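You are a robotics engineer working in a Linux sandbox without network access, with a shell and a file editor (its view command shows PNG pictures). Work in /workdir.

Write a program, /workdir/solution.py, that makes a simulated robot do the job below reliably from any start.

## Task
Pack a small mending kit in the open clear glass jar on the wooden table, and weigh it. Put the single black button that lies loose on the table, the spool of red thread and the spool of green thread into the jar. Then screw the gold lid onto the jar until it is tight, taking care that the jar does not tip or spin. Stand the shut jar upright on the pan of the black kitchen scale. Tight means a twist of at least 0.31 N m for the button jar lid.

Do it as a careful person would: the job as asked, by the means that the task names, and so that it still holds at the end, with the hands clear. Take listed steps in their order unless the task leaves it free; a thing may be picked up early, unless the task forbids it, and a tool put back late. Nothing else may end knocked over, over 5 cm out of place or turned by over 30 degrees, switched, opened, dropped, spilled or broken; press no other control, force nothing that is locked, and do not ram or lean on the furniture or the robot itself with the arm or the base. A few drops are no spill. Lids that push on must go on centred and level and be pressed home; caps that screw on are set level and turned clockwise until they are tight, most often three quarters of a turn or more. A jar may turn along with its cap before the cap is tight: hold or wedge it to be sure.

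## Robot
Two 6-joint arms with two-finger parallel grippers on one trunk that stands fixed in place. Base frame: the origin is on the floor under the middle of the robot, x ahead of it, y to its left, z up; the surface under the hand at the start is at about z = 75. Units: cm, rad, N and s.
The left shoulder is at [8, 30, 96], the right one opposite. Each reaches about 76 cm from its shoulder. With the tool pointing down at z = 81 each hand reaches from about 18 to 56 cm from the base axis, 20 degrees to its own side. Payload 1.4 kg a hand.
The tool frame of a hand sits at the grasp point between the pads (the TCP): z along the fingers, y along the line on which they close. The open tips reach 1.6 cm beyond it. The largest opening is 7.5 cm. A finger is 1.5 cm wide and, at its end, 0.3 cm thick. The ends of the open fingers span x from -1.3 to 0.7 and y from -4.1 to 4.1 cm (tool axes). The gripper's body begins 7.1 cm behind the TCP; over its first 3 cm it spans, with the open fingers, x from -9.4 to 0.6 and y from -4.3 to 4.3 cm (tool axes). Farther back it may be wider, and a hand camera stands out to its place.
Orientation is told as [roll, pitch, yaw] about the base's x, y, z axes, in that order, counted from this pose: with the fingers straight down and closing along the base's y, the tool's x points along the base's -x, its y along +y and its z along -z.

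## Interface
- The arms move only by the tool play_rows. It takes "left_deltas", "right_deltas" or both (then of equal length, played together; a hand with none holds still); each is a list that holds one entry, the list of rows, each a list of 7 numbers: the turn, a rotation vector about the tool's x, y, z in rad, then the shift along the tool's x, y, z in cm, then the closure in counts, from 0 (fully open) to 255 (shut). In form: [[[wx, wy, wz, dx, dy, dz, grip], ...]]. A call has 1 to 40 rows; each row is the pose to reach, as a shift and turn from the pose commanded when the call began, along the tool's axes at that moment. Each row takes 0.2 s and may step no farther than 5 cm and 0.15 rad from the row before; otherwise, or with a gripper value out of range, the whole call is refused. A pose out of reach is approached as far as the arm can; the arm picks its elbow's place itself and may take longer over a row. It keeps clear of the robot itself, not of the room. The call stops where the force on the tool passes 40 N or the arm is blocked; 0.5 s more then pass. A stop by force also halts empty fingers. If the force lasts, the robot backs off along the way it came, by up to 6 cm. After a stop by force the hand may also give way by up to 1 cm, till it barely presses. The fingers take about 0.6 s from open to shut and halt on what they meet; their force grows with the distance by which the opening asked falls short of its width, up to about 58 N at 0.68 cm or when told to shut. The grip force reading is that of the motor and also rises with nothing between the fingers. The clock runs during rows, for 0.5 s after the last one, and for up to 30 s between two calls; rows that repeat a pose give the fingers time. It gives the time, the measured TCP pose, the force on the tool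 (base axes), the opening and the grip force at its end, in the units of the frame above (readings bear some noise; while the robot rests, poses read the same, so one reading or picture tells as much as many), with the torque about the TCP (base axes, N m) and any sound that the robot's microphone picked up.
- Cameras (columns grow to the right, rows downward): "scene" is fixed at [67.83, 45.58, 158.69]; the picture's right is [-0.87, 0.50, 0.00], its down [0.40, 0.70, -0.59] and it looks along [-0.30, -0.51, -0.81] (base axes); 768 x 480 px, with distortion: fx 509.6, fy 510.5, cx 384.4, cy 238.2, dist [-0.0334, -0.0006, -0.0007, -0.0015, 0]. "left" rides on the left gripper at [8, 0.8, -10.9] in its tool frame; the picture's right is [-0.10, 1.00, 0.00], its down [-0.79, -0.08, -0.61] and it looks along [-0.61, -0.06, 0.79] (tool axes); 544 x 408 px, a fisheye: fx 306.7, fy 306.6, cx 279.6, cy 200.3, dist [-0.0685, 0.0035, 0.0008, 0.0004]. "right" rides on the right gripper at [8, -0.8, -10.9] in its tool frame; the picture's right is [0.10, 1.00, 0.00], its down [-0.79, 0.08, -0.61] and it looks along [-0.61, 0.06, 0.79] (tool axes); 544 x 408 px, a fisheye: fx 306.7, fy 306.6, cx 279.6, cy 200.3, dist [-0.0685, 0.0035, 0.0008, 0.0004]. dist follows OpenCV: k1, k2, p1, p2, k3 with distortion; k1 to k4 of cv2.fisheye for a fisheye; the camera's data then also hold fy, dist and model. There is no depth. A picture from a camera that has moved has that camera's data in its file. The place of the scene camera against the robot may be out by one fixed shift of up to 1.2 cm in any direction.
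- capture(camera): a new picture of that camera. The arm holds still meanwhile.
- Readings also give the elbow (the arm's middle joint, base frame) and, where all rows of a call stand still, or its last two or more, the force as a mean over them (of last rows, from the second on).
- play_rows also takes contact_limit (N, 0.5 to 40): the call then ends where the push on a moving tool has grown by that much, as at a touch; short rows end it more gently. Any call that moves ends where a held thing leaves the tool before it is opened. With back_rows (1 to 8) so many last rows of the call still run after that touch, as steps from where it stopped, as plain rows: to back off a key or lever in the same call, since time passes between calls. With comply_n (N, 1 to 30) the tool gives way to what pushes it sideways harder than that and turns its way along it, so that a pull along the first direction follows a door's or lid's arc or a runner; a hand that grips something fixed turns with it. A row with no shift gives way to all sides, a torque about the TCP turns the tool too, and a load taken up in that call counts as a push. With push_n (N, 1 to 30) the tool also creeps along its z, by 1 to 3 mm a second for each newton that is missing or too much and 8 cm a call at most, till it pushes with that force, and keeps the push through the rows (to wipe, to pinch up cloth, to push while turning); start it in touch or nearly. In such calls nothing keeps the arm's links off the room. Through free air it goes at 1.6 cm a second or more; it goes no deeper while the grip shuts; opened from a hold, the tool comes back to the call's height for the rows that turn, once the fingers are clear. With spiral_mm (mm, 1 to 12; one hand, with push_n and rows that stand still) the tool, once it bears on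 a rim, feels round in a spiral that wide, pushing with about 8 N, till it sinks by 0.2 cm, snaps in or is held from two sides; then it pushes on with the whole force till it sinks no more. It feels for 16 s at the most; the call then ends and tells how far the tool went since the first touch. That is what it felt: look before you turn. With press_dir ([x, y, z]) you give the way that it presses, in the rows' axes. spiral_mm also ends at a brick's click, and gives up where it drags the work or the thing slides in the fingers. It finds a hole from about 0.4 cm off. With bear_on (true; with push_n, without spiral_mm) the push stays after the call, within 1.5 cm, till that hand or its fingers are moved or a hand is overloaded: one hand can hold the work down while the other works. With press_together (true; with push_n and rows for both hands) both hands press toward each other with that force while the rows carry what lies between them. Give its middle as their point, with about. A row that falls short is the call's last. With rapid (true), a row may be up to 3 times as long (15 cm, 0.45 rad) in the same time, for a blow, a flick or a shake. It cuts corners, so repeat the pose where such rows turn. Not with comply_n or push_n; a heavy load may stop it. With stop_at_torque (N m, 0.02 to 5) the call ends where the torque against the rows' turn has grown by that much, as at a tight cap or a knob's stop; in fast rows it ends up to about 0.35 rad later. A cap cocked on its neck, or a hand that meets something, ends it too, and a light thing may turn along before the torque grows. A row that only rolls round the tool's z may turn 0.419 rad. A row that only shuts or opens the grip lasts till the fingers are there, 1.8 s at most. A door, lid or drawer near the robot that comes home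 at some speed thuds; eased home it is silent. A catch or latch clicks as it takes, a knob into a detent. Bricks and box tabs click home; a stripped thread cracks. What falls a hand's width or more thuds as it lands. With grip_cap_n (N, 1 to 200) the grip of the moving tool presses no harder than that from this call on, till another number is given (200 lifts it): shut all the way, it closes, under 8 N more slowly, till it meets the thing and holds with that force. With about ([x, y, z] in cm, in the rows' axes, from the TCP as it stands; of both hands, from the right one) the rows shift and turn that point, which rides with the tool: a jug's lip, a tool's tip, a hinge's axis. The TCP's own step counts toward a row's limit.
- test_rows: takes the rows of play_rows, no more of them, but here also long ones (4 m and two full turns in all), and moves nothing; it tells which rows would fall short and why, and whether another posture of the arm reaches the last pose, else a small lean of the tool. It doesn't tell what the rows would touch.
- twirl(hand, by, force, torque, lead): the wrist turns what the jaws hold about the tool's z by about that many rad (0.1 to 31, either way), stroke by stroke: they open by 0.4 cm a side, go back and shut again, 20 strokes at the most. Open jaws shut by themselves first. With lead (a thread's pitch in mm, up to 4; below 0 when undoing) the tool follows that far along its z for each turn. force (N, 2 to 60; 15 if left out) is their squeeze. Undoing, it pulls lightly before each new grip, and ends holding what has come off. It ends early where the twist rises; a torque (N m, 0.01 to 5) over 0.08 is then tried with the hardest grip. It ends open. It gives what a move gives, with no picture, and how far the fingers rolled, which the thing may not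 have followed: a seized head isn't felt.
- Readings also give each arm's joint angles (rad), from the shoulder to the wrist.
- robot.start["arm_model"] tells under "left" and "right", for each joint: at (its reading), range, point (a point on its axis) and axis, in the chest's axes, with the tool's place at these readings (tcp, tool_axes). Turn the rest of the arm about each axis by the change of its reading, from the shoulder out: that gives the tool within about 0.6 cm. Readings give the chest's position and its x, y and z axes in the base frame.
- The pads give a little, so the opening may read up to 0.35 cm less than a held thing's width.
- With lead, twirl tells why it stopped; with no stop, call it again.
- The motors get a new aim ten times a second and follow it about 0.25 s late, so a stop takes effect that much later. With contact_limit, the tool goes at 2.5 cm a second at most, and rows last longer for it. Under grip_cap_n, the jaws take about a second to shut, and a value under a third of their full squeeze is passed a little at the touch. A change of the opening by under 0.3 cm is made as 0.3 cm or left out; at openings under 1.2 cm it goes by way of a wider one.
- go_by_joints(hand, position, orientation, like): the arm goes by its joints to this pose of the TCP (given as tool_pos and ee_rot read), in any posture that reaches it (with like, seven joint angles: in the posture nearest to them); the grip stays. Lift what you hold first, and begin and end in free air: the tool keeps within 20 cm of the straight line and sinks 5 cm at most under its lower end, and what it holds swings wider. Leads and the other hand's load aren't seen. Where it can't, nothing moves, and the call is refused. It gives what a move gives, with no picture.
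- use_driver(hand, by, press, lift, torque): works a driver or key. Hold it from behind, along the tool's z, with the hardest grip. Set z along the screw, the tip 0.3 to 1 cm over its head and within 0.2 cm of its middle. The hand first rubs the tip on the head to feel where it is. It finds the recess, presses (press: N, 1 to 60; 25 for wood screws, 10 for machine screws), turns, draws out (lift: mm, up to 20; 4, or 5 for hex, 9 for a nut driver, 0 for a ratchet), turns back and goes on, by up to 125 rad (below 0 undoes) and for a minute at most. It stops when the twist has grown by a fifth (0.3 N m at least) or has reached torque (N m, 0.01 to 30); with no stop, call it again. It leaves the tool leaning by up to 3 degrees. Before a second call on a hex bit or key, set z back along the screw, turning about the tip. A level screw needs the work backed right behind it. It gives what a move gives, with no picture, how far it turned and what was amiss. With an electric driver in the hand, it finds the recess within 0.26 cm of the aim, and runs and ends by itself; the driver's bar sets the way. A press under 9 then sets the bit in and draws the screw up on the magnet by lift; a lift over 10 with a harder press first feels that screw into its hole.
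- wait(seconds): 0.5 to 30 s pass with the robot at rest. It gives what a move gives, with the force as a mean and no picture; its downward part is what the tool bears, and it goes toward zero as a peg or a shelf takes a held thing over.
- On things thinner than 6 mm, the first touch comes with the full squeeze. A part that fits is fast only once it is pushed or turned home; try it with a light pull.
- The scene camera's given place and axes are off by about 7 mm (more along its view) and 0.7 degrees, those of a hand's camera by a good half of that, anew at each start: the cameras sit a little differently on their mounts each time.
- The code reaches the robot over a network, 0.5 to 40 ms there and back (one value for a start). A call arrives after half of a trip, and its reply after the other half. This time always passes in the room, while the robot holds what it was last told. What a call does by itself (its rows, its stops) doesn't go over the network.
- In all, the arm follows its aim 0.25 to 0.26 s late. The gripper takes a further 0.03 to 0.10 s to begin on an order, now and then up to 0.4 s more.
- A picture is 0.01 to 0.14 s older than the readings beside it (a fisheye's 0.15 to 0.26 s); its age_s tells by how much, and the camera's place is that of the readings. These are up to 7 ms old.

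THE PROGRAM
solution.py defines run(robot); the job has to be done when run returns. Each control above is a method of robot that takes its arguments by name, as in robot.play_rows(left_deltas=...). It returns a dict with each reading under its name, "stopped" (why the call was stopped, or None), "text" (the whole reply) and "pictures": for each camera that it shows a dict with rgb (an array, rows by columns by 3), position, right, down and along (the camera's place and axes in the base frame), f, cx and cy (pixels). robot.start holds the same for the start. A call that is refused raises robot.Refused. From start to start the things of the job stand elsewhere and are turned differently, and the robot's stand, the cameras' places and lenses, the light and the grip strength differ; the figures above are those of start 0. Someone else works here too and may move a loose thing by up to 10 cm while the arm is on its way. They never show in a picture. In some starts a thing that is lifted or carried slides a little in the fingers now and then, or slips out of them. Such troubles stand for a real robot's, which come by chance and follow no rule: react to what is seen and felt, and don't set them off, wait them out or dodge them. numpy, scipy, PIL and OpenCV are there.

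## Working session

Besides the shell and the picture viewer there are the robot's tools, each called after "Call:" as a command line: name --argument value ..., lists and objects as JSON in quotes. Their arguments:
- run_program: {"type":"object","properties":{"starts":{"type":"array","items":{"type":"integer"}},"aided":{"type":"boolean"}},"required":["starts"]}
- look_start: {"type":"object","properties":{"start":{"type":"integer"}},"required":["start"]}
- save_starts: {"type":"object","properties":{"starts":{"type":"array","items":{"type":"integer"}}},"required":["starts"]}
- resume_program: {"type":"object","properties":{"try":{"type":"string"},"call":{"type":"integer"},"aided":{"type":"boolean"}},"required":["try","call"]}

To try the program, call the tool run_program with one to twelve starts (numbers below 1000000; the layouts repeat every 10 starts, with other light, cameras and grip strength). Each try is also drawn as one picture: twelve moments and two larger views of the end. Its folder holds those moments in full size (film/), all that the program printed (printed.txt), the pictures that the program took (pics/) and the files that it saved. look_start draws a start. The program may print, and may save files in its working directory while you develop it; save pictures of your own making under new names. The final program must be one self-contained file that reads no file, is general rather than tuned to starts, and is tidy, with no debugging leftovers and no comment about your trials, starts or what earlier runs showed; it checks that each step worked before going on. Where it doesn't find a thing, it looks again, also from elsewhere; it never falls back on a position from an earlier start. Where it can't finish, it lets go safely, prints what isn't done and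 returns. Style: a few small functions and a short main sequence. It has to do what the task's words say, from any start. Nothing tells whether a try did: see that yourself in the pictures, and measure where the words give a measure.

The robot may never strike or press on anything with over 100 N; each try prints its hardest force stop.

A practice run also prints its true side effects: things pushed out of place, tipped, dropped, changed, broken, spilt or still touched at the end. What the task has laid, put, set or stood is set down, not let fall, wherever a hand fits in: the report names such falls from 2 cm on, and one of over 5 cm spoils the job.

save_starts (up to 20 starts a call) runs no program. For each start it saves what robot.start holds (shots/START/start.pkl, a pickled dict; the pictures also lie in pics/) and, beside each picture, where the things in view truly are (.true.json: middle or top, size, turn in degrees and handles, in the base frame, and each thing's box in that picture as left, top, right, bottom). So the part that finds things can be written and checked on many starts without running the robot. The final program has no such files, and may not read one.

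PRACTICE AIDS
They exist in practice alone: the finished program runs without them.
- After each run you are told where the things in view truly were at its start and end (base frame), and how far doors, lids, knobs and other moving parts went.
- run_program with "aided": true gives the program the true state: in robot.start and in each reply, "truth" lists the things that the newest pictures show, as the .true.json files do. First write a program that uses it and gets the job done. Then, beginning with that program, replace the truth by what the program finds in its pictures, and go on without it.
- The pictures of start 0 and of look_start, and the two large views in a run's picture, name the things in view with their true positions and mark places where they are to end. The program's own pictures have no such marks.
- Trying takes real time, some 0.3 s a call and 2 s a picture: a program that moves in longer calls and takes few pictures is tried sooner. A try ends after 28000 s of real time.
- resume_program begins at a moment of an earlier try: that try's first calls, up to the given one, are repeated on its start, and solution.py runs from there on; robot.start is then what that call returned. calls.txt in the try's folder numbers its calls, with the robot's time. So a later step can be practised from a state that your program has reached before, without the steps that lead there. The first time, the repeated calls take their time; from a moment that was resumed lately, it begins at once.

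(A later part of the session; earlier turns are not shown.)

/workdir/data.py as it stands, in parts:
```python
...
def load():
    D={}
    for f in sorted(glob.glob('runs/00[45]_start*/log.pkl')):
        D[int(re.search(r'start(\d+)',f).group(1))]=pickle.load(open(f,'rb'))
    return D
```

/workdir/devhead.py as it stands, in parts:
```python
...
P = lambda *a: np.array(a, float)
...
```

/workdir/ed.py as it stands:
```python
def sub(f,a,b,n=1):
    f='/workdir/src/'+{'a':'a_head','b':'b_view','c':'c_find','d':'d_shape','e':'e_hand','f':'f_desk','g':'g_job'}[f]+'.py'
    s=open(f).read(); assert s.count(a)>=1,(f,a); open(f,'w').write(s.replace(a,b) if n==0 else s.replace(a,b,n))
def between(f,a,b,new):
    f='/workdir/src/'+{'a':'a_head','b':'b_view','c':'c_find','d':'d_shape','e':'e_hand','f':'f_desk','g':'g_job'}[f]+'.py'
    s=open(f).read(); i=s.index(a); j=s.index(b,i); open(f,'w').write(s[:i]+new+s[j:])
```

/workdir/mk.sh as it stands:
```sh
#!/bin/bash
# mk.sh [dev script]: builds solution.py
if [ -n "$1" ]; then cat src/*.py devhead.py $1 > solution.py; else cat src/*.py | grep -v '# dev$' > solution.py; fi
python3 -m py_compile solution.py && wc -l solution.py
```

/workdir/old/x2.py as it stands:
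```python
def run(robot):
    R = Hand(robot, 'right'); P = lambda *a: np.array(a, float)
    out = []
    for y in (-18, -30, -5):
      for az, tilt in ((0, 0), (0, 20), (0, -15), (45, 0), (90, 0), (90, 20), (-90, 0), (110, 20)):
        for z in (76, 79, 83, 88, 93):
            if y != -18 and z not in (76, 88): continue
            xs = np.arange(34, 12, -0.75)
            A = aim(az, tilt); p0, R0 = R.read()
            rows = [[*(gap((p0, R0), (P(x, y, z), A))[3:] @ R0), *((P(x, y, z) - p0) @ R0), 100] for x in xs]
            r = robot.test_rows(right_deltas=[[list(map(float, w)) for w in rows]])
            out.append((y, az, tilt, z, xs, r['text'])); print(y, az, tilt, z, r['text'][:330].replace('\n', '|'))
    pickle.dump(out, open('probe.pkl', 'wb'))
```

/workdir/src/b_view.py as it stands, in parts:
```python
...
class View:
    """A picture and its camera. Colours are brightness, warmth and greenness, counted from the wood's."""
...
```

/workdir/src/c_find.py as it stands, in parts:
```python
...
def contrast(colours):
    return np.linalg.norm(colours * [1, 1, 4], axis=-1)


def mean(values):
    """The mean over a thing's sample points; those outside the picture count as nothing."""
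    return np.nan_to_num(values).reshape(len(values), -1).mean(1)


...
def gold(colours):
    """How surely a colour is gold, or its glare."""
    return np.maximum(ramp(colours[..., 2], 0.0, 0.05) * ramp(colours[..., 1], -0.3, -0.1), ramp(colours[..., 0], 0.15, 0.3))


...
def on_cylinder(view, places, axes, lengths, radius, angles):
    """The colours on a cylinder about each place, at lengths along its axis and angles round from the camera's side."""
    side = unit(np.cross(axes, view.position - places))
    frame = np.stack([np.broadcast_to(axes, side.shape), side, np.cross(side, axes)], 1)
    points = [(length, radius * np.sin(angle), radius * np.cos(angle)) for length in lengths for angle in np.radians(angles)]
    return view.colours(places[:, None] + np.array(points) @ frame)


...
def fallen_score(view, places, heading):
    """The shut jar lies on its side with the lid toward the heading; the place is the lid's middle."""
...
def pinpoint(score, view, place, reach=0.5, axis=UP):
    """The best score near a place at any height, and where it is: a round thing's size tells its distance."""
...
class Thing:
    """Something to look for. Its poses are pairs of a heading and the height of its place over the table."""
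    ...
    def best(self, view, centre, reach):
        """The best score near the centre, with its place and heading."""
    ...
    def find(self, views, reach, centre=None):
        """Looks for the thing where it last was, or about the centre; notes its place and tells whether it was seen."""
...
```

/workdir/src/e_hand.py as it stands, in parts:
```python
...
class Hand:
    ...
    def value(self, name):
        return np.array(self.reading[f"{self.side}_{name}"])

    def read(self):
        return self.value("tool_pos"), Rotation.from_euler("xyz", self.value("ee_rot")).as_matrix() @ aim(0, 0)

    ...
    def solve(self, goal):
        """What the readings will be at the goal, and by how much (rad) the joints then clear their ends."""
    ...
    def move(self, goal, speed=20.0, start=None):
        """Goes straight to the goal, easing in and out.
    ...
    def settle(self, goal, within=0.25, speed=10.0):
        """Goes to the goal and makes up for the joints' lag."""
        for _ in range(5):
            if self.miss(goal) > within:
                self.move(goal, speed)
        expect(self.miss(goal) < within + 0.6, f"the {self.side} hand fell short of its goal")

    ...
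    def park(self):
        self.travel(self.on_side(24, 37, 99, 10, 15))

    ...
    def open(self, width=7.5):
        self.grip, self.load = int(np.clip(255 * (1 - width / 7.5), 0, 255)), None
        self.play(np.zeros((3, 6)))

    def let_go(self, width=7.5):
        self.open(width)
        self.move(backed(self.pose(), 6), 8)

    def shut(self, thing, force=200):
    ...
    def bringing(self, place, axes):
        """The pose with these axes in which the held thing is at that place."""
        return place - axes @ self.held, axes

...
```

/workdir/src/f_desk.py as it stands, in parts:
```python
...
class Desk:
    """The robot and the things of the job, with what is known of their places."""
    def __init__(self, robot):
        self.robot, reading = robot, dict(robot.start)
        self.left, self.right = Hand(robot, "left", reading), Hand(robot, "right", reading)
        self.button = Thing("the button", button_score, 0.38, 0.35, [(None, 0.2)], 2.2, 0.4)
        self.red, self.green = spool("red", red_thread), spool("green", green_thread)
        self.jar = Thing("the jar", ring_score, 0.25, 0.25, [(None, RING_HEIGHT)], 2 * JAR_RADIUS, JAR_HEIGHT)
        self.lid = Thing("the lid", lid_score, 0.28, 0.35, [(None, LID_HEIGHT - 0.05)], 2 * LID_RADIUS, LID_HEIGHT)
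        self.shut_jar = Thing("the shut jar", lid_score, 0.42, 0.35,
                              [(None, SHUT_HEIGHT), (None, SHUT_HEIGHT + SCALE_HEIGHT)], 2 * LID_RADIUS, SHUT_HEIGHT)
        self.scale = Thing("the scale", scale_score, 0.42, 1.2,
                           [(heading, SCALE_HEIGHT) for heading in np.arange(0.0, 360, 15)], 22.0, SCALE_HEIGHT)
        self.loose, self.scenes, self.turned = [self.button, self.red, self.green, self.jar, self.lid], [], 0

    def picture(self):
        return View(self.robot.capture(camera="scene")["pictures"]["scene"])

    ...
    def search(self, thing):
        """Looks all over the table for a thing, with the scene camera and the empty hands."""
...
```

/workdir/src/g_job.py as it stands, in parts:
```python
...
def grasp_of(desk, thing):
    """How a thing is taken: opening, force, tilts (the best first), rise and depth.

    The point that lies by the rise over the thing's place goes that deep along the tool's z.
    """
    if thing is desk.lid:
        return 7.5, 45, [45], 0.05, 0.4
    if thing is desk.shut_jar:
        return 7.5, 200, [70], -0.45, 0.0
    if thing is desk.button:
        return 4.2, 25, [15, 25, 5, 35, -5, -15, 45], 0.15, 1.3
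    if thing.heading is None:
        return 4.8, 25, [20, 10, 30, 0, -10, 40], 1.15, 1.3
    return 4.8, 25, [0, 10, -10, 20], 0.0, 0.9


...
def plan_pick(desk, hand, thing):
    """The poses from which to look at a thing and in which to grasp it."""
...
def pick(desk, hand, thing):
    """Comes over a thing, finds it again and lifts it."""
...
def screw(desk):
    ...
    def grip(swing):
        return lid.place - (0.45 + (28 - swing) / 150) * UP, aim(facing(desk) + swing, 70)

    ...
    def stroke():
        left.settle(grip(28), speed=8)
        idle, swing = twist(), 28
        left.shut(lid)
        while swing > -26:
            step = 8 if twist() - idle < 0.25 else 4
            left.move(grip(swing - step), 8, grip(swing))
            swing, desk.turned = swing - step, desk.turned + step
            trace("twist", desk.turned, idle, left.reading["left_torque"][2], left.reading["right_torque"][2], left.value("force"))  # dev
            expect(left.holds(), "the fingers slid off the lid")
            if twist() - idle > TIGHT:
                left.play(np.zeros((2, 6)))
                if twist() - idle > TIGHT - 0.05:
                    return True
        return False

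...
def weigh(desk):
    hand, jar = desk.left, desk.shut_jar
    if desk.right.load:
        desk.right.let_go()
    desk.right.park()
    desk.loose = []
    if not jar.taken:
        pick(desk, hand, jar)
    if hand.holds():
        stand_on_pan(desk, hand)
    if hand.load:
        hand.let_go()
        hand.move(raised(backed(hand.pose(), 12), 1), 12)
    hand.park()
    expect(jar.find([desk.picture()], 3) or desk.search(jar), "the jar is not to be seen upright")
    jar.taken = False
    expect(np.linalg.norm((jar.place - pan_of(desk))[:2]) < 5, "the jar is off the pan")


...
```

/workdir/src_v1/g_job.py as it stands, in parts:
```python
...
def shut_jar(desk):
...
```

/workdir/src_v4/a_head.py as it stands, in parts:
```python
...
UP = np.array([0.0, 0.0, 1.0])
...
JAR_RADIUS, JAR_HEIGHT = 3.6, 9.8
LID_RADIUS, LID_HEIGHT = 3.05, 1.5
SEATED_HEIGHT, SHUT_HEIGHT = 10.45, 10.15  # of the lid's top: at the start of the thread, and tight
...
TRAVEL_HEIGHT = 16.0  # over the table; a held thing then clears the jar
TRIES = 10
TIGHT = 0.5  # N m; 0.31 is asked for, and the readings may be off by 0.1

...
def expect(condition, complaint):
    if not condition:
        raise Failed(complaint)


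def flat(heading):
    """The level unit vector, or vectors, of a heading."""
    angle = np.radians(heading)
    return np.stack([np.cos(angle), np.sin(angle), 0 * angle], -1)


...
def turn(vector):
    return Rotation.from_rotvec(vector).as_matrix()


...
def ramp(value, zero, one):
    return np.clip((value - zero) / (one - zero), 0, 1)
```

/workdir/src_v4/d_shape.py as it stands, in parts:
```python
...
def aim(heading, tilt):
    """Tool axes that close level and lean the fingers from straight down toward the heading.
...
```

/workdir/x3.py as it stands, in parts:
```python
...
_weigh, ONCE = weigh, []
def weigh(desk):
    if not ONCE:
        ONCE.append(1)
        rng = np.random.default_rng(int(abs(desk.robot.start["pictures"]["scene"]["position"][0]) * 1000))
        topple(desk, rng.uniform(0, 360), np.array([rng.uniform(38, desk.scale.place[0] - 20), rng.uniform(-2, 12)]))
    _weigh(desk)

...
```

View /workdir/v/a.png

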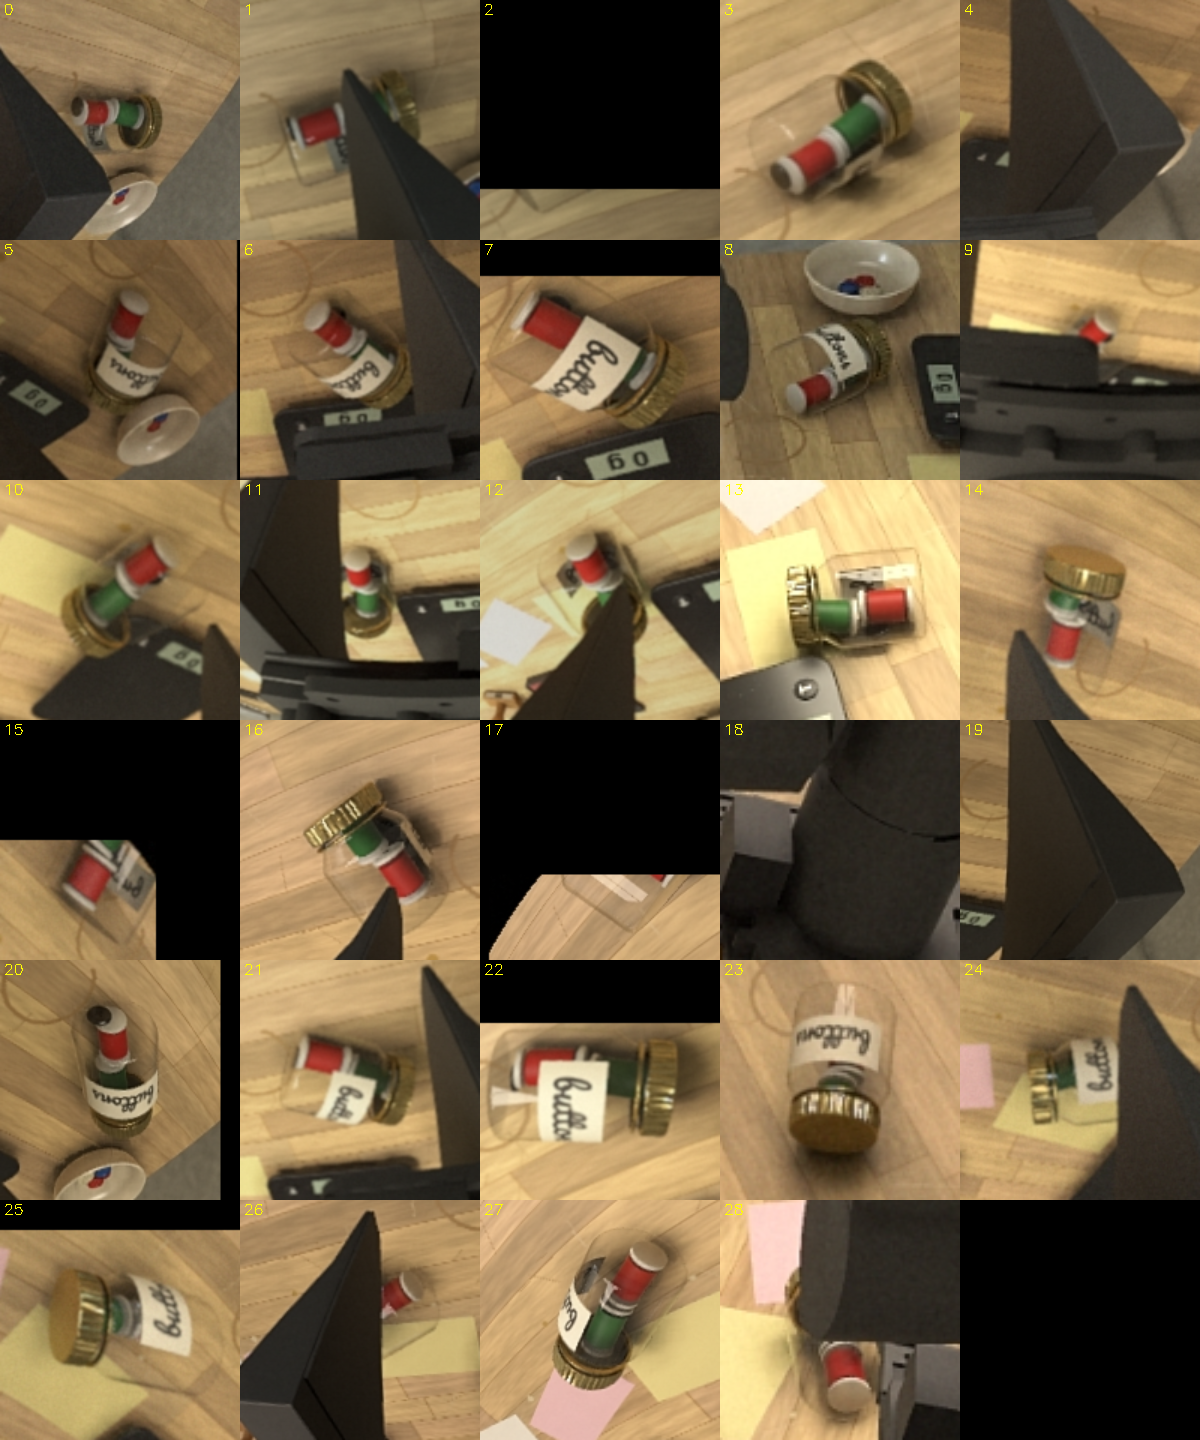

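```bash
cd /workdir && python3 - <<'E'
from ed import *
between('c','def fallen_score','def scale_score','''def fallen_score(view, places, heading):
    """The shut jar lies on its side with the lid toward the heading; the place is the lid's middle."""
    axis, arc, band = flat(heading), np.arange(-75, 76, 15), (-0.5, 0, 0.5)
    at = partial(on_cylinder, view, places, axis)
    knurls = at(band, LID_RADIUS, np.arange(-60, 61, 12))
    inside = np.hstack([at([0.45], LID_RADIUS, arc), at(band, 2.7, (-90, 90)), at(band, 2.7, (-90, 90))])
    outside = np.hstack([at([1.05], LID_RADIUS, arc), at(band, 3.4, (-90, 90)), at(band, 3.4, (-90, 90))])
    lid = mean(gold(knurls) * ramp(knurls[..., 0], 0.1, -0.3)) * mean(np.tanh(contrast(inside - outside) / 0.5))
    body = on_cylinder(view, places - 1.7 * UP, axis, np.arange(-8.0, -1.5), 1, (-90, 0, 90))
    red, green = (ramp(mean(thread(body)), 0, 0.1) for thread in (red_thread, green_thread))
    return np.sqrt(lid) * (1 + red + green + red * green) / 4


''')
E
cat > t32.py <<'E'
import pickle,glob,json,numpy as np,sys,re,time
from multiprocessing import Pool
exec(''.join(open(f'src/{f}.py').read() for f in('a_head','b_view','c_find','d_shape')))
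def trace(*a):pass
np.set_printoptions(suppress=True,precision=1)
D=pickle.load(open('fallen.pkl','rb'))
J=Thing("",fallen_score,0.3,0.9,[(h,JAR_RADIUS) for h in np.arange(0.,360,20)],6.1,7.2)
def one(i):
    d,c,p,pos,ax,place,h=D[i]; v=View(p,pos,ax)
    a=J.best(v,place,2.7); b=J.best(v,np.array([50,-4.]),42)
    f=lambda r:'%.2f %s %4.0f'%(r[0],(r[1]-place)[:2],(r[2]-h+180)%360-180)
    R=max(((*pinpoint(rim_score,v,a[1]+0.75*flat(a[2]),0.6,flat(a[2]+s)),a[2]+s) for s in range(-15,16,5)),key=lambda e:e[0])
    return '%2d %s %s | near %s | all %s | rim %s dz %.1f'%(i,d[-3:],c[0],f(a),f(b),f((R[0],R[1]-0.75*flat(R[2]),R[2])),R[1][2]-78.5)
t=time.time()
with Pool(2) as P: print('\n'.join(P.map(one,range(len(D)))),time.time()-t)
E
python3 t32.py
```

```text
 0 101 r | near 0.91 [-0.  -0.5]  -18 | all 0.91 [-0.1 -0.4]  -13 | rim 0.79 [-0.1 -0.9]   -8 dz 0.4
 1 101 l | near 0.43 [-0.1  1.4]   20 | all 0.43 [-0.1  1.4]   20 | rim 0.43 [-0.2  0.9]   25 dz 1.4
 2 101 l | near 0.03 [ 3.  -3.1]  -32 | all 0.18 [20.5 13.1]  -85 | rim 0.00 [ 3.2 -2.7]  -47 dz 1.6
 3 101 s | near 0.93 [0.2 0. ]   -0 | all 0.93 [0.2 0. ]   -1 | rim 0.78 [0.5 0.4]   15 dz -0.4
 4 109 r | near 0.00 [2.1 2.4]  -35 | all 0.16 [  5.3 -36.5]  170 | rim 0.31 [1.7 2.2]  -25 dz 1.2
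 5 109 r | near 0.44 [-1.2 -0.3]   -4 | all 0.44 [-1.2  0.1]    3 | rim 0.83 [-1.8 -1.4]   11 dz 0.7
 6 109 l | near 0.51 [-0.   0.1]   -3 | all 0.51 [-1.2 -0.2]    6 | rim 0.74 [ 1.  -0.3]   -3 dz -0.5
 7 109 l | near 0.45 [-0.   0.5]    4 | all 0.45 [-0.   0.5]    4 | rim 0.83 [-0.8  0.4]  -11 dz 1.2
 8 109 s | near 0.42 [ 0.2 -0.4]  -13 | all 0.43 [ 0.2 -0.4]  -12 | rim 0.85 [-0.   0.9]   -8 dz -0.2
 9 125 r | near 0.12 [-2.4 -2.5]  -59 | all 0.18 [-9.5 -4.1] -124 | rim 0.80 [-3.  -2.7]  -44 dz 1.1
10 125 r | near 0.91 [ 0.  -0.1]   -1 | all 0.91 [ 0. -0.]   -1 | rim 0.77 [-1.  -0.2]    4 dz 1.1
11 125 l | near 0.80 [-0.4  0.3]    2 | all 0.76 [0.  0.3]   30 | rim 0.79 [0.2 0.3]   17 dz -0.3
12 125 l | near 0.50 [-0.6  3.1]   58 | all 0.53 [-6.4  2.9]  161 | rim 0.55 [-0.4  3.1]   68 dz -0.8
13 125 s | near 0.88 [-0.4  0.8]  -11 | all 0.87 [-0.4  0.8]  -11 | rim 0.93 [0.5 1.8]  -11 dz 0.9
14 138 r | near 0.77 [ 0.7 -0.2]   -7 | all 0.77 [ 0.7 -0.2]   -7 | rim 0.66 [ 0.7 -1.3]  -12 dz 0.6
15 138 r | near 0.05 [ 2.5 -0.2]   83 | all 0.14 [ 33.5 -28.8]   82 | rim 0.63 [2.8 0.1]   88 dz -0.6
16 138 l | near 0.82 [0.6 0.4]   -1 | all 0.82 [0.6 0.4]   -1 | rim 0.82 [0.3 1.4]   14 dz 1.1
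17 138 l | near 0.01 [ 0.3 -3.5]   85 | all 0.21 [29.1 34.6]  178 | rim 0.73 [ 0.2 -4.7]   70 dz -0.6
18 138 s | near 0.08 [-3.3  3.1]   68 | all 0.32 [ 57.4 -25. ]  -40 | rim 0.69 [-3.6  4.2]   63 dz 0.8
19 147 r | near 0.04 [-3.2  2. ] -136 | all 0.16 [ 11.9 -31.2]   89 | rim 0.19 [-3.7  2.1] -126 dz 0.6
20 147 r | near 0.78 [ 0.  -0.1]    7 | all 0.81 [ 0.1 -0.2]   -1 | rim 0.90 [0.3 0.4]   22 dz -1.1
21 147 l | near 0.64 [ 0.  -0.2]   -1 | all 0.64 [ 0.  -0.2]   -1 | rim 0.73 [ 0.9 -0.3]    4 dz -0.4
22 147 l | near 0.57 [0.1 0.2]   -3 | all 0.55 [0.2 0.2]    1 | rim 0.84 [-0.6  0.5]    7 dz 0.6
23 147 s | near 0.41 [1.8 0.3]  -57 | all 0.41 [1.9 0.1]  -65 | rim 0.78 [ 1.  -0.5]  -47 dz -0.9
24 138 r | near 0.29 [ 0.5 -0.4]    1 | all 0.29 [ 0.5 -0.4]    1 | rim 0.67 [ 1.2 -0.1]   -4 dz -0.1
25 138 r | near 0.38 [0.3 0.4]   -5 | all 0.38 [0.1 0.4]   21 | rim 0.65 [-0.5 -0.5]   10 dz 0.7
26 138 l | near 0.13 [2.8 3. ]  135 | all 0.22 [ 9.3 41. ]   87 | rim 0.56 [3.7 2.6]  120 dz -0.5
27 138 l | near 0.93 [0.2 0.5]    5 | all 0.93 [0.2 0.5]    5 | rim 0.91 [-0.6  0.9]   -0 dz 0.6
28 138 s | near 0.22 [1.6 3.3]   74 | all 0.26 [ 43.9 -17.4]  155 | rim 0.61 [2.1 2.8]   64 dz -0.5 38.6352641582489
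```

```bash
cd /workdir && python3 - <<'E'
from ed import *
between('c','def fallen_score','def scale_score','''def fallen_score(view, places, heading):
    """The shut jar lies on its side with the lid toward the heading; the place is the lid's middle."""
    axis, arc, band = flat(heading), np.arange(-75, 76, 15), np.linspace(-0.5, 0.5, 5)
    at = partial(on_cylinder, view, places, axis)
    knurls = at(band[::2], LID_RADIUS, arc)
    inside, outside = (np.hstack([at([0.75 + shift], LID_RADIUS, arc), at(band, LID_RADIUS + shift, (-90, 90))])
                       for shift in (-0.25, 0.25))
    lid = mean(gold(knurls) * ramp(knurls[..., 0], 0.1, -0.3)) * mean(np.tanh(contrast(inside - outside) / 0.5))
    spools = on_cylinder(view, places - 1.7 * UP, axis, np.arange(-8.5, -1.5, 0.5), 0.9, (-90, 0, 90))
    red, green = (ramp(mean(thread(spools)), 0, 0.4) ** 0.3 for thread in (red_thread, green_thread))
    return np.sqrt(lid) * (1 + red) * (1 + green) / 4


''')
E
sed -i "s/^    R=max.*$//; s/ | rim %s dz %.1f'%(i,d\[-3:\],c\[0\],f(a),f(b),.*/'%(i,d[-3:],c[0],f(a),f(b))/" t32.py; python3 t32.py
```

```text
 0 101 r | near 0.70 [-0.1 -0.1]    2 | all 0.70 [-0.1 -0.1]    2
 1 101 l | near 0.36 [0.  0.1]    1 | all 0.36 [0.  0.1]    0
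 2 101 l | near 0.03 [ 2.7 -3.3]  -23 | all 0.16 [ 28.3 -52.5]  -33
 3 101 s | near 0.78 [0.2 0.1]    1 | all 0.78 [0.2 0.1]    1
 4 109 r | near 0.00 [-0.1 -0.7] -152 | all 0.15 [  6.9 -36.8]  -15
 5 109 r | near 0.46 [-1.   0.1]    4 | all 0.44 [-0.6  0.6]    7
 6 109 l | near 0.51 [-1.  -0.3]    6 | all 0.51 [-1.1 -0.3]    6
 7 109 l | near 0.44 [-0.1  0.5]    3 | all 0.44 [-0.1  0.5]    3
 8 109 s | near 0.39 [-0.2  0.1]    3 | all 0.39 [-0.2  0.2]    4
 9 125 r | near 0.13 [-2.4 -1.6]  -39 | all 0.14 [-9.6 -4. ] -121
10 125 r | near 0.72 [ 0.1 -0.1]   -6 | all 0.71 [-0.1 -0. ]    3
11 125 l | near 0.57 [-0.4  0.3]    3 | all 0.57 [-0.4  0.3]    3
12 125 l | near 0.41 [-0.6  2.6]   50 | all 0.41 [-0.6  2.6]   50
13 125 s | near 0.69 [0.1 0.6]    9 | all 0.68 [0.4 0.9]    9
14 138 r | near 0.56 [ 0.3 -0.3]    3 | all 0.56 [ 0.3 -0.3]    3
15 138 r | near 0.05 [ 2.5 -0.2]   83 | all 0.12 [ 55.7 -25.6]   21
16 138 l | near 0.71 [0.5 0.1]    1 | all 0.71 [0.5 0.1]    1
17 138 l | near 0.01 [ 3.  -3.9]   89 | all 0.16 [ 35.7 -30.3]   60
18 138 s | near 0.07 [-3.6  3.6]   83 | all 0.23 [ 57.5 -25.2]  -48
19 147 r | near 0.04 [-2.4  3.2] -140 | all 0.16 [20.9 -3.9]  158
20 147 r | near 0.60 [ 0.2 -0.1]   -4 | all 0.60 [ 0.2 -0.1]   -3
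21 147 l | near 0.63 [ 0.  -0.2]   -2 | all 0.63 [ 0.  -0.2]   -2
22 147 l | near 0.59 [0.1 0.1]   -3 | all 0.59 [0.1 0.1]   -3
23 147 s | near 0.31 [1.9 1.8]  -31 | all 0.33 [1.6 0.4]  -57
24 138 r | near 0.27 [ 0.2 -0.5]   -5 | all 0.27 [ 0.2 -0.5]   -5
25 138 r | near 0.31 [0.2 0.2]    2 | all 0.31 [0.2 0.2]    2
26 138 l | near 0.12 [3.2 3. ]  130 | all 0.17 [ 9.  40.9]  102
27 138 l | near 0.69 [0.2 0.4]    1 | all 0.69 [0.3 0.4]    1
28 138 s | near 0.18 [0.1 0.4]    8 | all 0.21 [ 38.5 -20.1] -154 39.12531352043152
```

```bash
cd /workdir && python3 - <<'E'
from ed import *
sub('f','''        self.scale = Thing(''','''        self.fallen_jar = Thing("the fallen jar", fallen_score, 0.27, 0.9,
                                [(heading, JAR_RADIUS) for heading in np.arange(0.0, 360, 20)], 2 * LID_RADIUS, 2 * JAR_RADIUS)
        self.scale = Thing(''')
sub('g','''    if thing is desk.button:
        return 4.2''','''    if thing is desk.fallen_jar:
        return 7.5, 6, [30, 38], 0.0, 0.0
    if thing is desk.button:
        return 4.2''')
sub('g','''def weigh(desk):''','''def stand_up(desk):
    """Raises the fallen jar by its lid, which is held so lightly that it swivels between the pads."""
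    jar, hand = desk.fallen_jar, desk.left
    expect(desk.search(jar), "the jar is not to be seen")
    try:
        plan_pick(desk, hand, jar)
    except Failed:
        hand = desk.right
    pick(desk, hand, jar)
    edge = jar.place - (SHUT_HEIGHT - LID_HEIGHT / 2) * flat(jar.heading) - JAR_RADIUS * UP
    for angle in np.radians([30, 50, 70, 90]):
        hand.move(hand.bringing(edge + turn(angle * flat(jar.heading - 90)) @ (jar.place - edge), hand.taken_at[1]), 5)
        trace("raise", np.degrees(angle), hand.value("gripper_width"), hand.value("force"), SPY.lid())  # dev
    hand.let_go()
    hand.park()
    expect(desk.shut_jar.find([desk.picture()], 8, edge) or desk.search(desk.shut_jar), "the jar does not stand")


def weigh(desk):''')
sub('g','''    expect(jar.find([desk.picture()], 3) or desk.search(jar), "the jar is not to be seen upright")
''','''    if not (jar.find([desk.picture()], 3) or desk.search(jar)):
        stand_up(desk)
''')
E
cat > t33.py <<'E'
import pickle,numpy as np,glob
exec(''.join(open(f).read() for f in sorted(glob.glob('src/*.py'))))
def trace(*a):pass
class R: start=pickle.load(open('shots/100/start.pkl','rb'))
d=Desk(R)
for y in (-5,5,15):
  for x in (35,42,48,54,60):
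    s=''
    for h in range(-90,90,15):
        ok=''
        for hand in (d.left,d.right):
            p=np.array([x,y,78.6]); 
            if any(hand.solve((p,aim(h+k,t)))[1]>0.08 for k in (0,180) for t in (30,38)): ok+=hand.side[0]
        s+='%-3s'%(ok or '.')
    print(x,y,s)
E
python3 t33.py
```

```text
35 -5 lr lr lr lr lr lr lr lr lr lr lr lr 
42 -5 lr lr lr lr lr lr lr lr lr lr lr lr 
48 -5 lr lr lr lr lr lr lr lr lr r  r  lr 
54 -5 lr lr l  lr lr lr lr lr r  r  r  r  
60 -5 .  .  .  l  lr r  r  r  r  r  r  r  
35 5 lr lr lr lr lr lr lr lr lr lr lr lr 
42 5 lr lr lr lr lr lr lr lr lr lr lr lr 
48 5 lr lr l  l  lr lr lr lr lr lr lr lr 
54 5 lr l  l  l  l  lr lr lr lr lr r  lr 
60 5 .  l  l  l  l  l  l  l  lr r  .  .  
35 15 lr lr lr lr l  lr lr lr lr lr lr lr 
42 15 lr lr l  l  l  l  lr lr lr lr lr lr 
48 15 lr l  l  l  l  l  l  lr lr lr lr lr 
54 15 l  l  l  l  l  l  l  l  l  l  l  l  
60 15 .  l  l  l  l  l  l  l  l  l  .  .  
```

```bash
cd /workdir && python3 - <<'E'
from ed import *
sub('g','''    if desk.right.load:
        desk.right.let_go()
    desk.right.park()
    desk.loose = []
''','''    for other in (desk.right, hand):
        if other.load not in (None, jar):
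            other.let_go()
    desk.right.park()
    desk.loose = []
''')
sub('g',"return 7.5, 200, [70], -0.45, 0.0","return 7.5, CARRY_FORCE, [70], -0.45, 0.0")
sub('g','''    left.settle(grip(28), speed=8)
    left.shut(lid)


''','''    left.settle(grip(28), speed=8)
    left.shut(lid, CARRY_FORCE)


''')
sub('a',"TRIES = 10\n","CARRY_FORCE = 30  # N, of the grip on the shut jar\nTRIES = 10\n")
E
./mk.sh x2.py
```

```text
1192 solution.py
```

Call:
run_program --starts '[101,109,125,138,147,116]' --aided true

```text
start 101: the program ran to its end; ended at 539 s after 381 calls; force stops 0; side effects: none; picture: runs/031_start101/film.png
truly, at the start (base frame, cm): button middle [28.6, -16.9, 75.2], turned 157.0 degrees; button jar middle [40.7, 0.9, 79.9], turned 133.0 degrees; thread spool middle [47.1, -18.0, 77.1], turned 128.0 degrees; thread spool middle [29.6, -23.9, 77.1], turned 110.0 degrees; kitchen scale pan top [69.8, 14.8, 76.8], turned -96.0 degrees; button jar lid middle [41.0, 20.0, 75.7], turned -180.0 degrees; button middle [53.7, 34.0, 76.6], turned 116.0 degrees; button middle [53.7, 34.0, 75.9], turned 180.0 degrees; button middle [54.3, 32.9, 76.2], turned -69.0 degrees; button dish middle [55.0, 34.0, 77.1], turned -180.0 degrees; button middle [54.3, 35.1, 76.2], turned 5.0 degrees; button middle [55.7, 32.9, 76.6], turned 42.0 degrees; blank card middle [55.0, -28.0, 75.0], turned -102.0 degrees; button middle [55.7, 35.1, 76.6], turned 79.0 degrees; button middle [55.7, 32.9, 75.9], turned -143.0 degrees; button middle [56.3, 34.0, 76.2], turned -32.0 degrees
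truly, at the end (base frame, cm): button middle [70.1, 16.6, 77.4], turned 74.0 degrees; button jar middle [70.1, 14.6, 81.7], turned 131.0 degrees; thread spool middle [69.2, 13.6, 79.3], turned -68.0 degrees; thread spool middle [69.3, 14.1, 83.6], turned -133.0 degrees; kitchen scale pan top [69.8, 14.8, 76.8], turned -96.0 degrees; button middle [53.7, 34.0, 76.6], turned 116.0 degrees; glue stick middle [57.0, -40.0, 79.8], turned -180.0 degrees; button middle [54.3, 35.1, 76.2], turned 5.0 degrees; button middle [54.3, 32.9, 76.2], turned -69.0 degrees; button dish middle [55.0, 34.0, 77.1], turned -180.0 degrees; button middle [55.7, 35.1, 76.6], turned 79.0 degrees; button middle [55.7, 32.9, 76.6], turned 42.0 degrees; button middle [55.7, 32.9, 75.9], turned -143.0 degrees; button middle [56.3, 34.0, 76.2], turned -32.0 degrees; blank card middle [55.0, -28.0, 75.0], turned -102.0 degrees; plotter pen middle [56.7, -46.4, 75.8], turned -103.0 degrees
truly, parts that move: kitchen scale tare button slides from 0 (shut) to 2 (open) mm: -0 at the start, -0 to -0 on the way, -0 at the end; label printer power button slides from 0 (shut) to 2 (open) mm: -0 at the start, -0 to -0 on the way, -0 at the end

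start 109: the program ran to its end; ended at 553 s after 392 calls; force stops 0; side effects: none; picture: runs/031_start109/film.png
truly, at the start (base frame, cm): button middle [28.3, 1.9, 75.2], turned -17.0 degrees; button jar middle [47.1, -2.9, 79.9], turned 115.0 degrees; thread spool middle [35.5, -20.1, 77.1], turned 89.0 degrees; thread spool middle [23.1, -26.9, 77.1], turned 86.0 degrees; kitchen scale pan top [69.8, 9.8, 76.8], turned -96.0 degrees; button middle [53.7, 29.0, 76.6], turned 116.0 degrees; button middle [53.7, 29.0, 75.9], turned 180.0 degrees; button middle [54.3, 30.1, 76.2], turned 5.0 degrees; button middle [54.3, 27.9, 76.2], turned -69.0 degrees; button dish middle [55.0, 29.0, 77.1], turned -180.0 degrees; button jar lid middle [41.0, 15.0, 75.7], turned -180.0 degrees; button middle [55.7, 30.1, 76.6], turned 79.0 degrees; button middle [55.7, 27.9, 76.6], turned 42.0 degrees; blank card middle [55.0, -33.0, 75.0], turned -102.0 degrees; button middle [56.3, 29.0, 76.2], turned -32.0 degrees; blank card middle [56.2, -18.5, 75.0], turned -71.0 degrees
truly, at the end (base frame, cm): button middle [71.4, 11.6, 78.9], turned -25.0 degrees; button jar middle [70.2, 9.0, 81.7], turned -5.0 degrees; thread spool middle [71.0, 10.6, 79.3], turned 97.0 degrees; thread spool middle [70.2, 8.5, 83.4], turned -135.0 degrees; kitchen scale pan top [69.8, 9.8, 76.8], turned -96.0 degrees; button middle [53.7, 29.0, 76.6], turned 116.0 degrees; button dish middle [55.0, 29.0, 77.1], turned -180.0 degrees; glue stick middle [57.0, -45.0, 79.8], turned -180.0 degrees; button middle [55.7, 30.1, 76.6], turned 79.0 degrees; button middle [55.7, 27.9, 76.6], turned 42.0 degrees; blank card middle [55.0, -33.0, 75.0], turned -102.0 degrees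; plotter pen middle [56.7, -51.4, 75.8], turned -103.0 degrees; blank card middle [56.2, -18.5, 75.0], turned -71.0 degrees
truly, parts that move: kitchen scale tare button slides from 0 (shut) to 2 (open) mm: -0 at the start, -0 to -0 on the way, -0 at the end; label printer power button slides from 0 (shut) to 2 (open) mm: -0 at the start, -0 to -0 on the way, -0 at the end

start 125: the program ran to its end; ended at 624 s after 421 calls; force stops 0; side effects: none; picture: runs/031_start125/film.png
truly, at the start (base frame, cm): button middle [33.3, -20.7, 75.2], turned 94.0 degrees; button jar middle [35.5, -8.7, 79.9], turned 22.0 degrees; thread spool middle [49.5, -30.0, 77.1], turned -13.0 degrees; thread spool middle [31.6, -28.4, 77.1], turned -12.0 degrees; kitchen scale pan top [74.8, 4.8, 76.8], turned -96.0 degrees; button middle [58.7, 24.0, 76.6], turned 116.0 degrees; button middle [59.3, 25.1, 76.2], turned 5.0 degrees; button jar lid middle [46.0, 10.0, 75.7], turned -180.0 degrees; button dish middle [60.0, 24.0, 77.1], turned -180.0 degrees; button middle [59.3, 22.9, 76.2], turned -69.0 degrees; button middle [60.7, 25.1, 76.6], turned 79.0 degrees; blank card middle [60.0, -38.0, 75.0], turned -102.0 degrees; button middle [60.7, 22.9, 76.6], turned 42.0 degrees; blank card middle [61.2, -23.5, 75.0], turned -71.0 degrees; button middle [61.3, 24.0, 76.2], turned -32.0 degrees; glue stick middle [62.0, -50.0, 79.8], turned -180.0 degrees
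truly, at the end (base frame, cm): button middle [73.4, 4.3, 77.4], turned 155.0 degrees; button jar middle [72.7, 6.2, 81.7], turned 41.0 degrees; thread spool middle [74.4, 6.5, 79.3], turned 42.0 degrees; thread spool middle [72.2, 6.1, 83.4], turned 21.0 degrees; kitchen scale pan top [74.8, 4.8, 76.8], turned -96.0 degrees; blank card middle [60.0, -38.0, 75.0], turned -102.0 degrees; button middle [58.7, 24.0, 76.6], turned 116.0 degrees; button middle [59.3, 25.1, 76.2], turned 5.0 degrees; button dish middle [60.0, 24.0, 77.1], turned -180.0 degrees; button middle [59.3, 22.9, 76.2], turned -69.0 degrees
truly, parts that move: kitchen scale tare button slides from 0 (shut) to 2 (open) mm: -0 at the start, -0 to -0 on the way, -0 at the end; label printer power button slides from 0 (shut) to 2 (open) mm: -0 at the start, -0 to -0 on the way, -0 at the end

start 138: the program ran to its end; ended at 1142 s after 723 calls; force stops 0; side effects: button jar tipped; picture: runs/031_start138/film.png
truly, at the start (base frame, cm): button middle [22.0, 7.5, 75.2], turned 132.0 degrees; button jar middle [35.1, 6.7, 79.9], turned -80.0 degrees; thread spool middle [31.7, -23.3, 77.1], turned -35.0 degrees; thread spool middle [22.4, -17.2, 77.1], turned -28.0 degrees; kitchen scale pan top [64.8, 14.8, 76.8], turned -96.0 degrees; button middle [48.7, 34.0, 76.6], turned 116.0 degrees; button middle [49.3, 32.9, 76.2], turned -69.0 degrees; button jar lid middle [36.0, 20.0, 75.7], turned -180.0 degrees; button middle [48.7, 34.0, 75.9], turned 180.0 degrees; button dish middle [50.0, 34.0, 77.1], turned -180.0 degrees; button middle [50.7, 32.9, 76.6], turned 42.0 degrees; button middle [49.3, 35.1, 76.2], turned 5.0 degrees; blank card middle [50.0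, -28.0, 75.0], turned -102.0 degrees; button middle [50.7, 35.1, 76.6], turned 79.0 degrees; button middle [51.3, 34.0, 76.2], turned -32.0 degrees; glue stick middle [52.0, -40.0, 79.8], turned -180.0 degrees
truly, at the end (base frame, cm): button middle [36.1, 4.3, 77.0], turned 110.0 degrees; button jar middle [32.3, 4.7, 78.5], turned -73.0 degrees; thread spool middle [34.3, 5.8, 76.7], turned 108.0 degrees; thread spool middle [29.9, 4.1, 77.1], turned 78.0 degrees; kitchen scale pan top [64.8, 14.8, 76.8], turned -96.0 degrees; button middle [48.7, 34.0, 76.6], turned 116.0 degrees; glue stick middle [52.0, -40.0, 79.8], turned -180.0 degrees; button middle [48.7, 34.0, 75.9], turned 180.0 degrees; button middle [49.3, 35.1, 76.2], turned 5.0 degrees; button middle [49.3, 32.9, 76.2], turned -69.0 degrees; button dish middle [50.0, 34.0, 77.1], turned -180.0 degrees; button middle [50.7, 35.1, 76.6], turned 79.0 degrees; button middle [50.7, 32.9, 76.6], turned 42.0 degrees; button middle [50.7, 32.9, 75.9], turned -143.0 degrees; button middle [51.3, 34.0, 76.2], turned -32.0 degrees; blank card middle [50.0, -28.0, 75.0], turned -102.0 degrees
truly, parts that move: kitchen scale tare button slides from 0 (shut) to 2 (open) mm: -0 at the start, -0 to -0 on the way, -0 at the end; label printer power button slides from 0 (shut) to 2 (open) mm: -0 at the start, -0 to -0 on the way, -0 at the end
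Stopped: there is no room to get at the fallen jar. Not done: stand the jar on the scale.

start 147: the program ran to its end; ended at 595 s after 411 calls; force stops 0; side effects: none; picture: runs/031_start147/film.png
truly, at the start (base frame, cm): button middle [37.6, -11.6, 75.2], turned 77.0 degrees; button jar middle [37.8, -3.5, 79.9], turned -36.0 degrees; thread spool middle [47.6, -23.9, 77.1], turned 75.0 degrees; thread spool middle [40.9, -33.7, 77.1], turned 75.0 degrees; kitchen scale pan top [74.8, 4.8, 76.8], turned -96.0 degrees; button middle [58.7, 24.0, 76.6], turned 116.0 degrees; button middle [59.3, 25.1, 76.2], turned 5.0 degrees; button dish middle [60.0, 24.0, 77.1], turned -180.0 degrees; button middle [59.3, 22.9, 76.2], turned -69.0 degrees; button jar lid middle [46.0, 10.0, 75.7], turned -180.0 degrees; button middle [60.7, 25.1, 76.6], turned 79.0 degrees; button middle [60.7, 22.9, 76.6], turned 42.0 degrees; blank card middle [60.0, -38.0, 75.0], turned -102.0 degrees; button middle [61.3, 24.0, 76.2], turned -32.0 degrees; blank card middle [61.2, -23.5, 75.0], turned -71.0 degrees; glue stick middle [62.0, -50.0, 79.8], turned -180.0 degrees
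truly, at the end (base frame, cm): button middle [73.6, 5.0, 77.4], turned 83.0 degrees; button jar middle [72.4, 5.6, 81.7], turned -27.0 degrees; thread spool middle [72.5, 7.4, 79.3], turned -51.0 degrees; thread spool middle [72.3, 5.2, 83.4], turned 140.0 degrees; kitchen scale pan top [74.8, 4.8, 76.8], turned -96.0 degrees; blank card middle [60.0, -38.0, 75.0], turned -102.0 degrees; glue stick middle [62.0, -50.0, 79.8], turned -180.0 degrees; button middle [61.7, 25.6, 76.6], turned 111.0 degrees; button middle [62.5, 26.7, 76.2], turned 0.0 degrees; button middle [62.3, 24.4, 76.2], turned -74.0 degrees; button dish middle [63.0, 25.5, 77.1], turned 175.0 degrees; blank card middle [61.2, -23.5, 75.0], turned -71.0 degrees; button middle [63.8, 26.6, 76.6], turned 74.0 degrees
truly, parts that move: kitchen scale tare button slides from 0 (shut) to 2 (open) mm: -0 at the start, -0 to -0 on the way, -0 at the end; label printer power button slides from 0 (shut) to 2 (open) mm: -0 at the start, -0 to -0 on the way, -0 at the end

start 116: the program ran to its end; ended at 577 s after 383 calls; force stops 0; side effects: none; picture: runs/031_start116/film.png
truly, at the start (base frame, cm): button middle [31.7, -18.6, 75.2], turned -17.0 degrees; button jar middle [37.0, 4.4, 79.9], turned 114.0 degrees; thread spool middle [33.1, -7.2, 77.1], turned 119.0 degrees; thread spool middle [43.6, -24.5, 77.1], turned -92.0 degrees; kitchen scale pan top [69.8, 14.8, 76.8], turned -96.0 degrees; button jar lid middle [41.0, 20.0, 75.7], turned -180.0 degrees; button middle [53.7, 34.0, 76.6], turned 116.0 degrees; button middle [53.7, 34.0, 75.9], turned 180.0 degrees; button middle [54.3, 32.9, 76.2], turned -69.0 degrees; button dish middle [55.0,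 34.0, 77.1], turned -180.0 degrees; button middle [54.3, 35.1, 76.2], turned 5.0 degrees; button middle [55.7, 32.9, 76.6], turned 42.0 degrees; blank card middle [55.0, -28.0, 75.0], turned -102.0 degrees; button middle [55.7, 35.1, 76.6], turned 79.0 degrees; button middle [56.3, 34.0, 76.2], turned -32.0 degrees; glue stick middle [57.0, -40.0, 79.8], turned -180.0 degrees
truly, at the end (base frame, cm): button middle [69.7, 12.4, 77.4], turned 73.0 degrees; button jar middle [69.4, 14.5, 81.7], turned -171.0 degrees; thread spool middle [71.1, 14.6, 79.3], turned -44.0 degrees; thread spool middle [68.2, 14.5, 79.5], turned 86.0 degrees; kitchen scale pan top [69.8, 14.8, 76.8], turned -96.0 degrees; button middle [53.7, 34.0, 76.6], turned 116.0 degrees; button middle [54.3, 35.1, 76.2], turned 5.0 degrees; button middle [54.3, 32.9, 76.2], turned -69.0 degrees; glue stick middle [57.0, -40.0, 79.8], turned -180.0 degrees; button dish middle [55.0, 34.0, 77.1], turned -180.0 degrees; button middle [55.7, 35.1, 76.6], turned 79.0 degrees; button middle [55.7, 32.9, 76.6], turned 42.0 degrees; button middle [56.3, 34.0, 76.2], turned -32.0 degrees; blank card middle [55.0, -28.0, 75.0], turned -102.0 degrees; plotter pen middle [56.7, -46.4, 75.8], turned -103.0 degrees
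truly, parts that move: kitchen scale tare button slides from 0 (shut) to 2 (open) mm: -0 at the start, -0 to -0 on the way, -0 at the end; label printer power button slides from 0 (shut) to 2 (open) mm: -0 at the start, -0 to -0 on the way, -0 at the end
```

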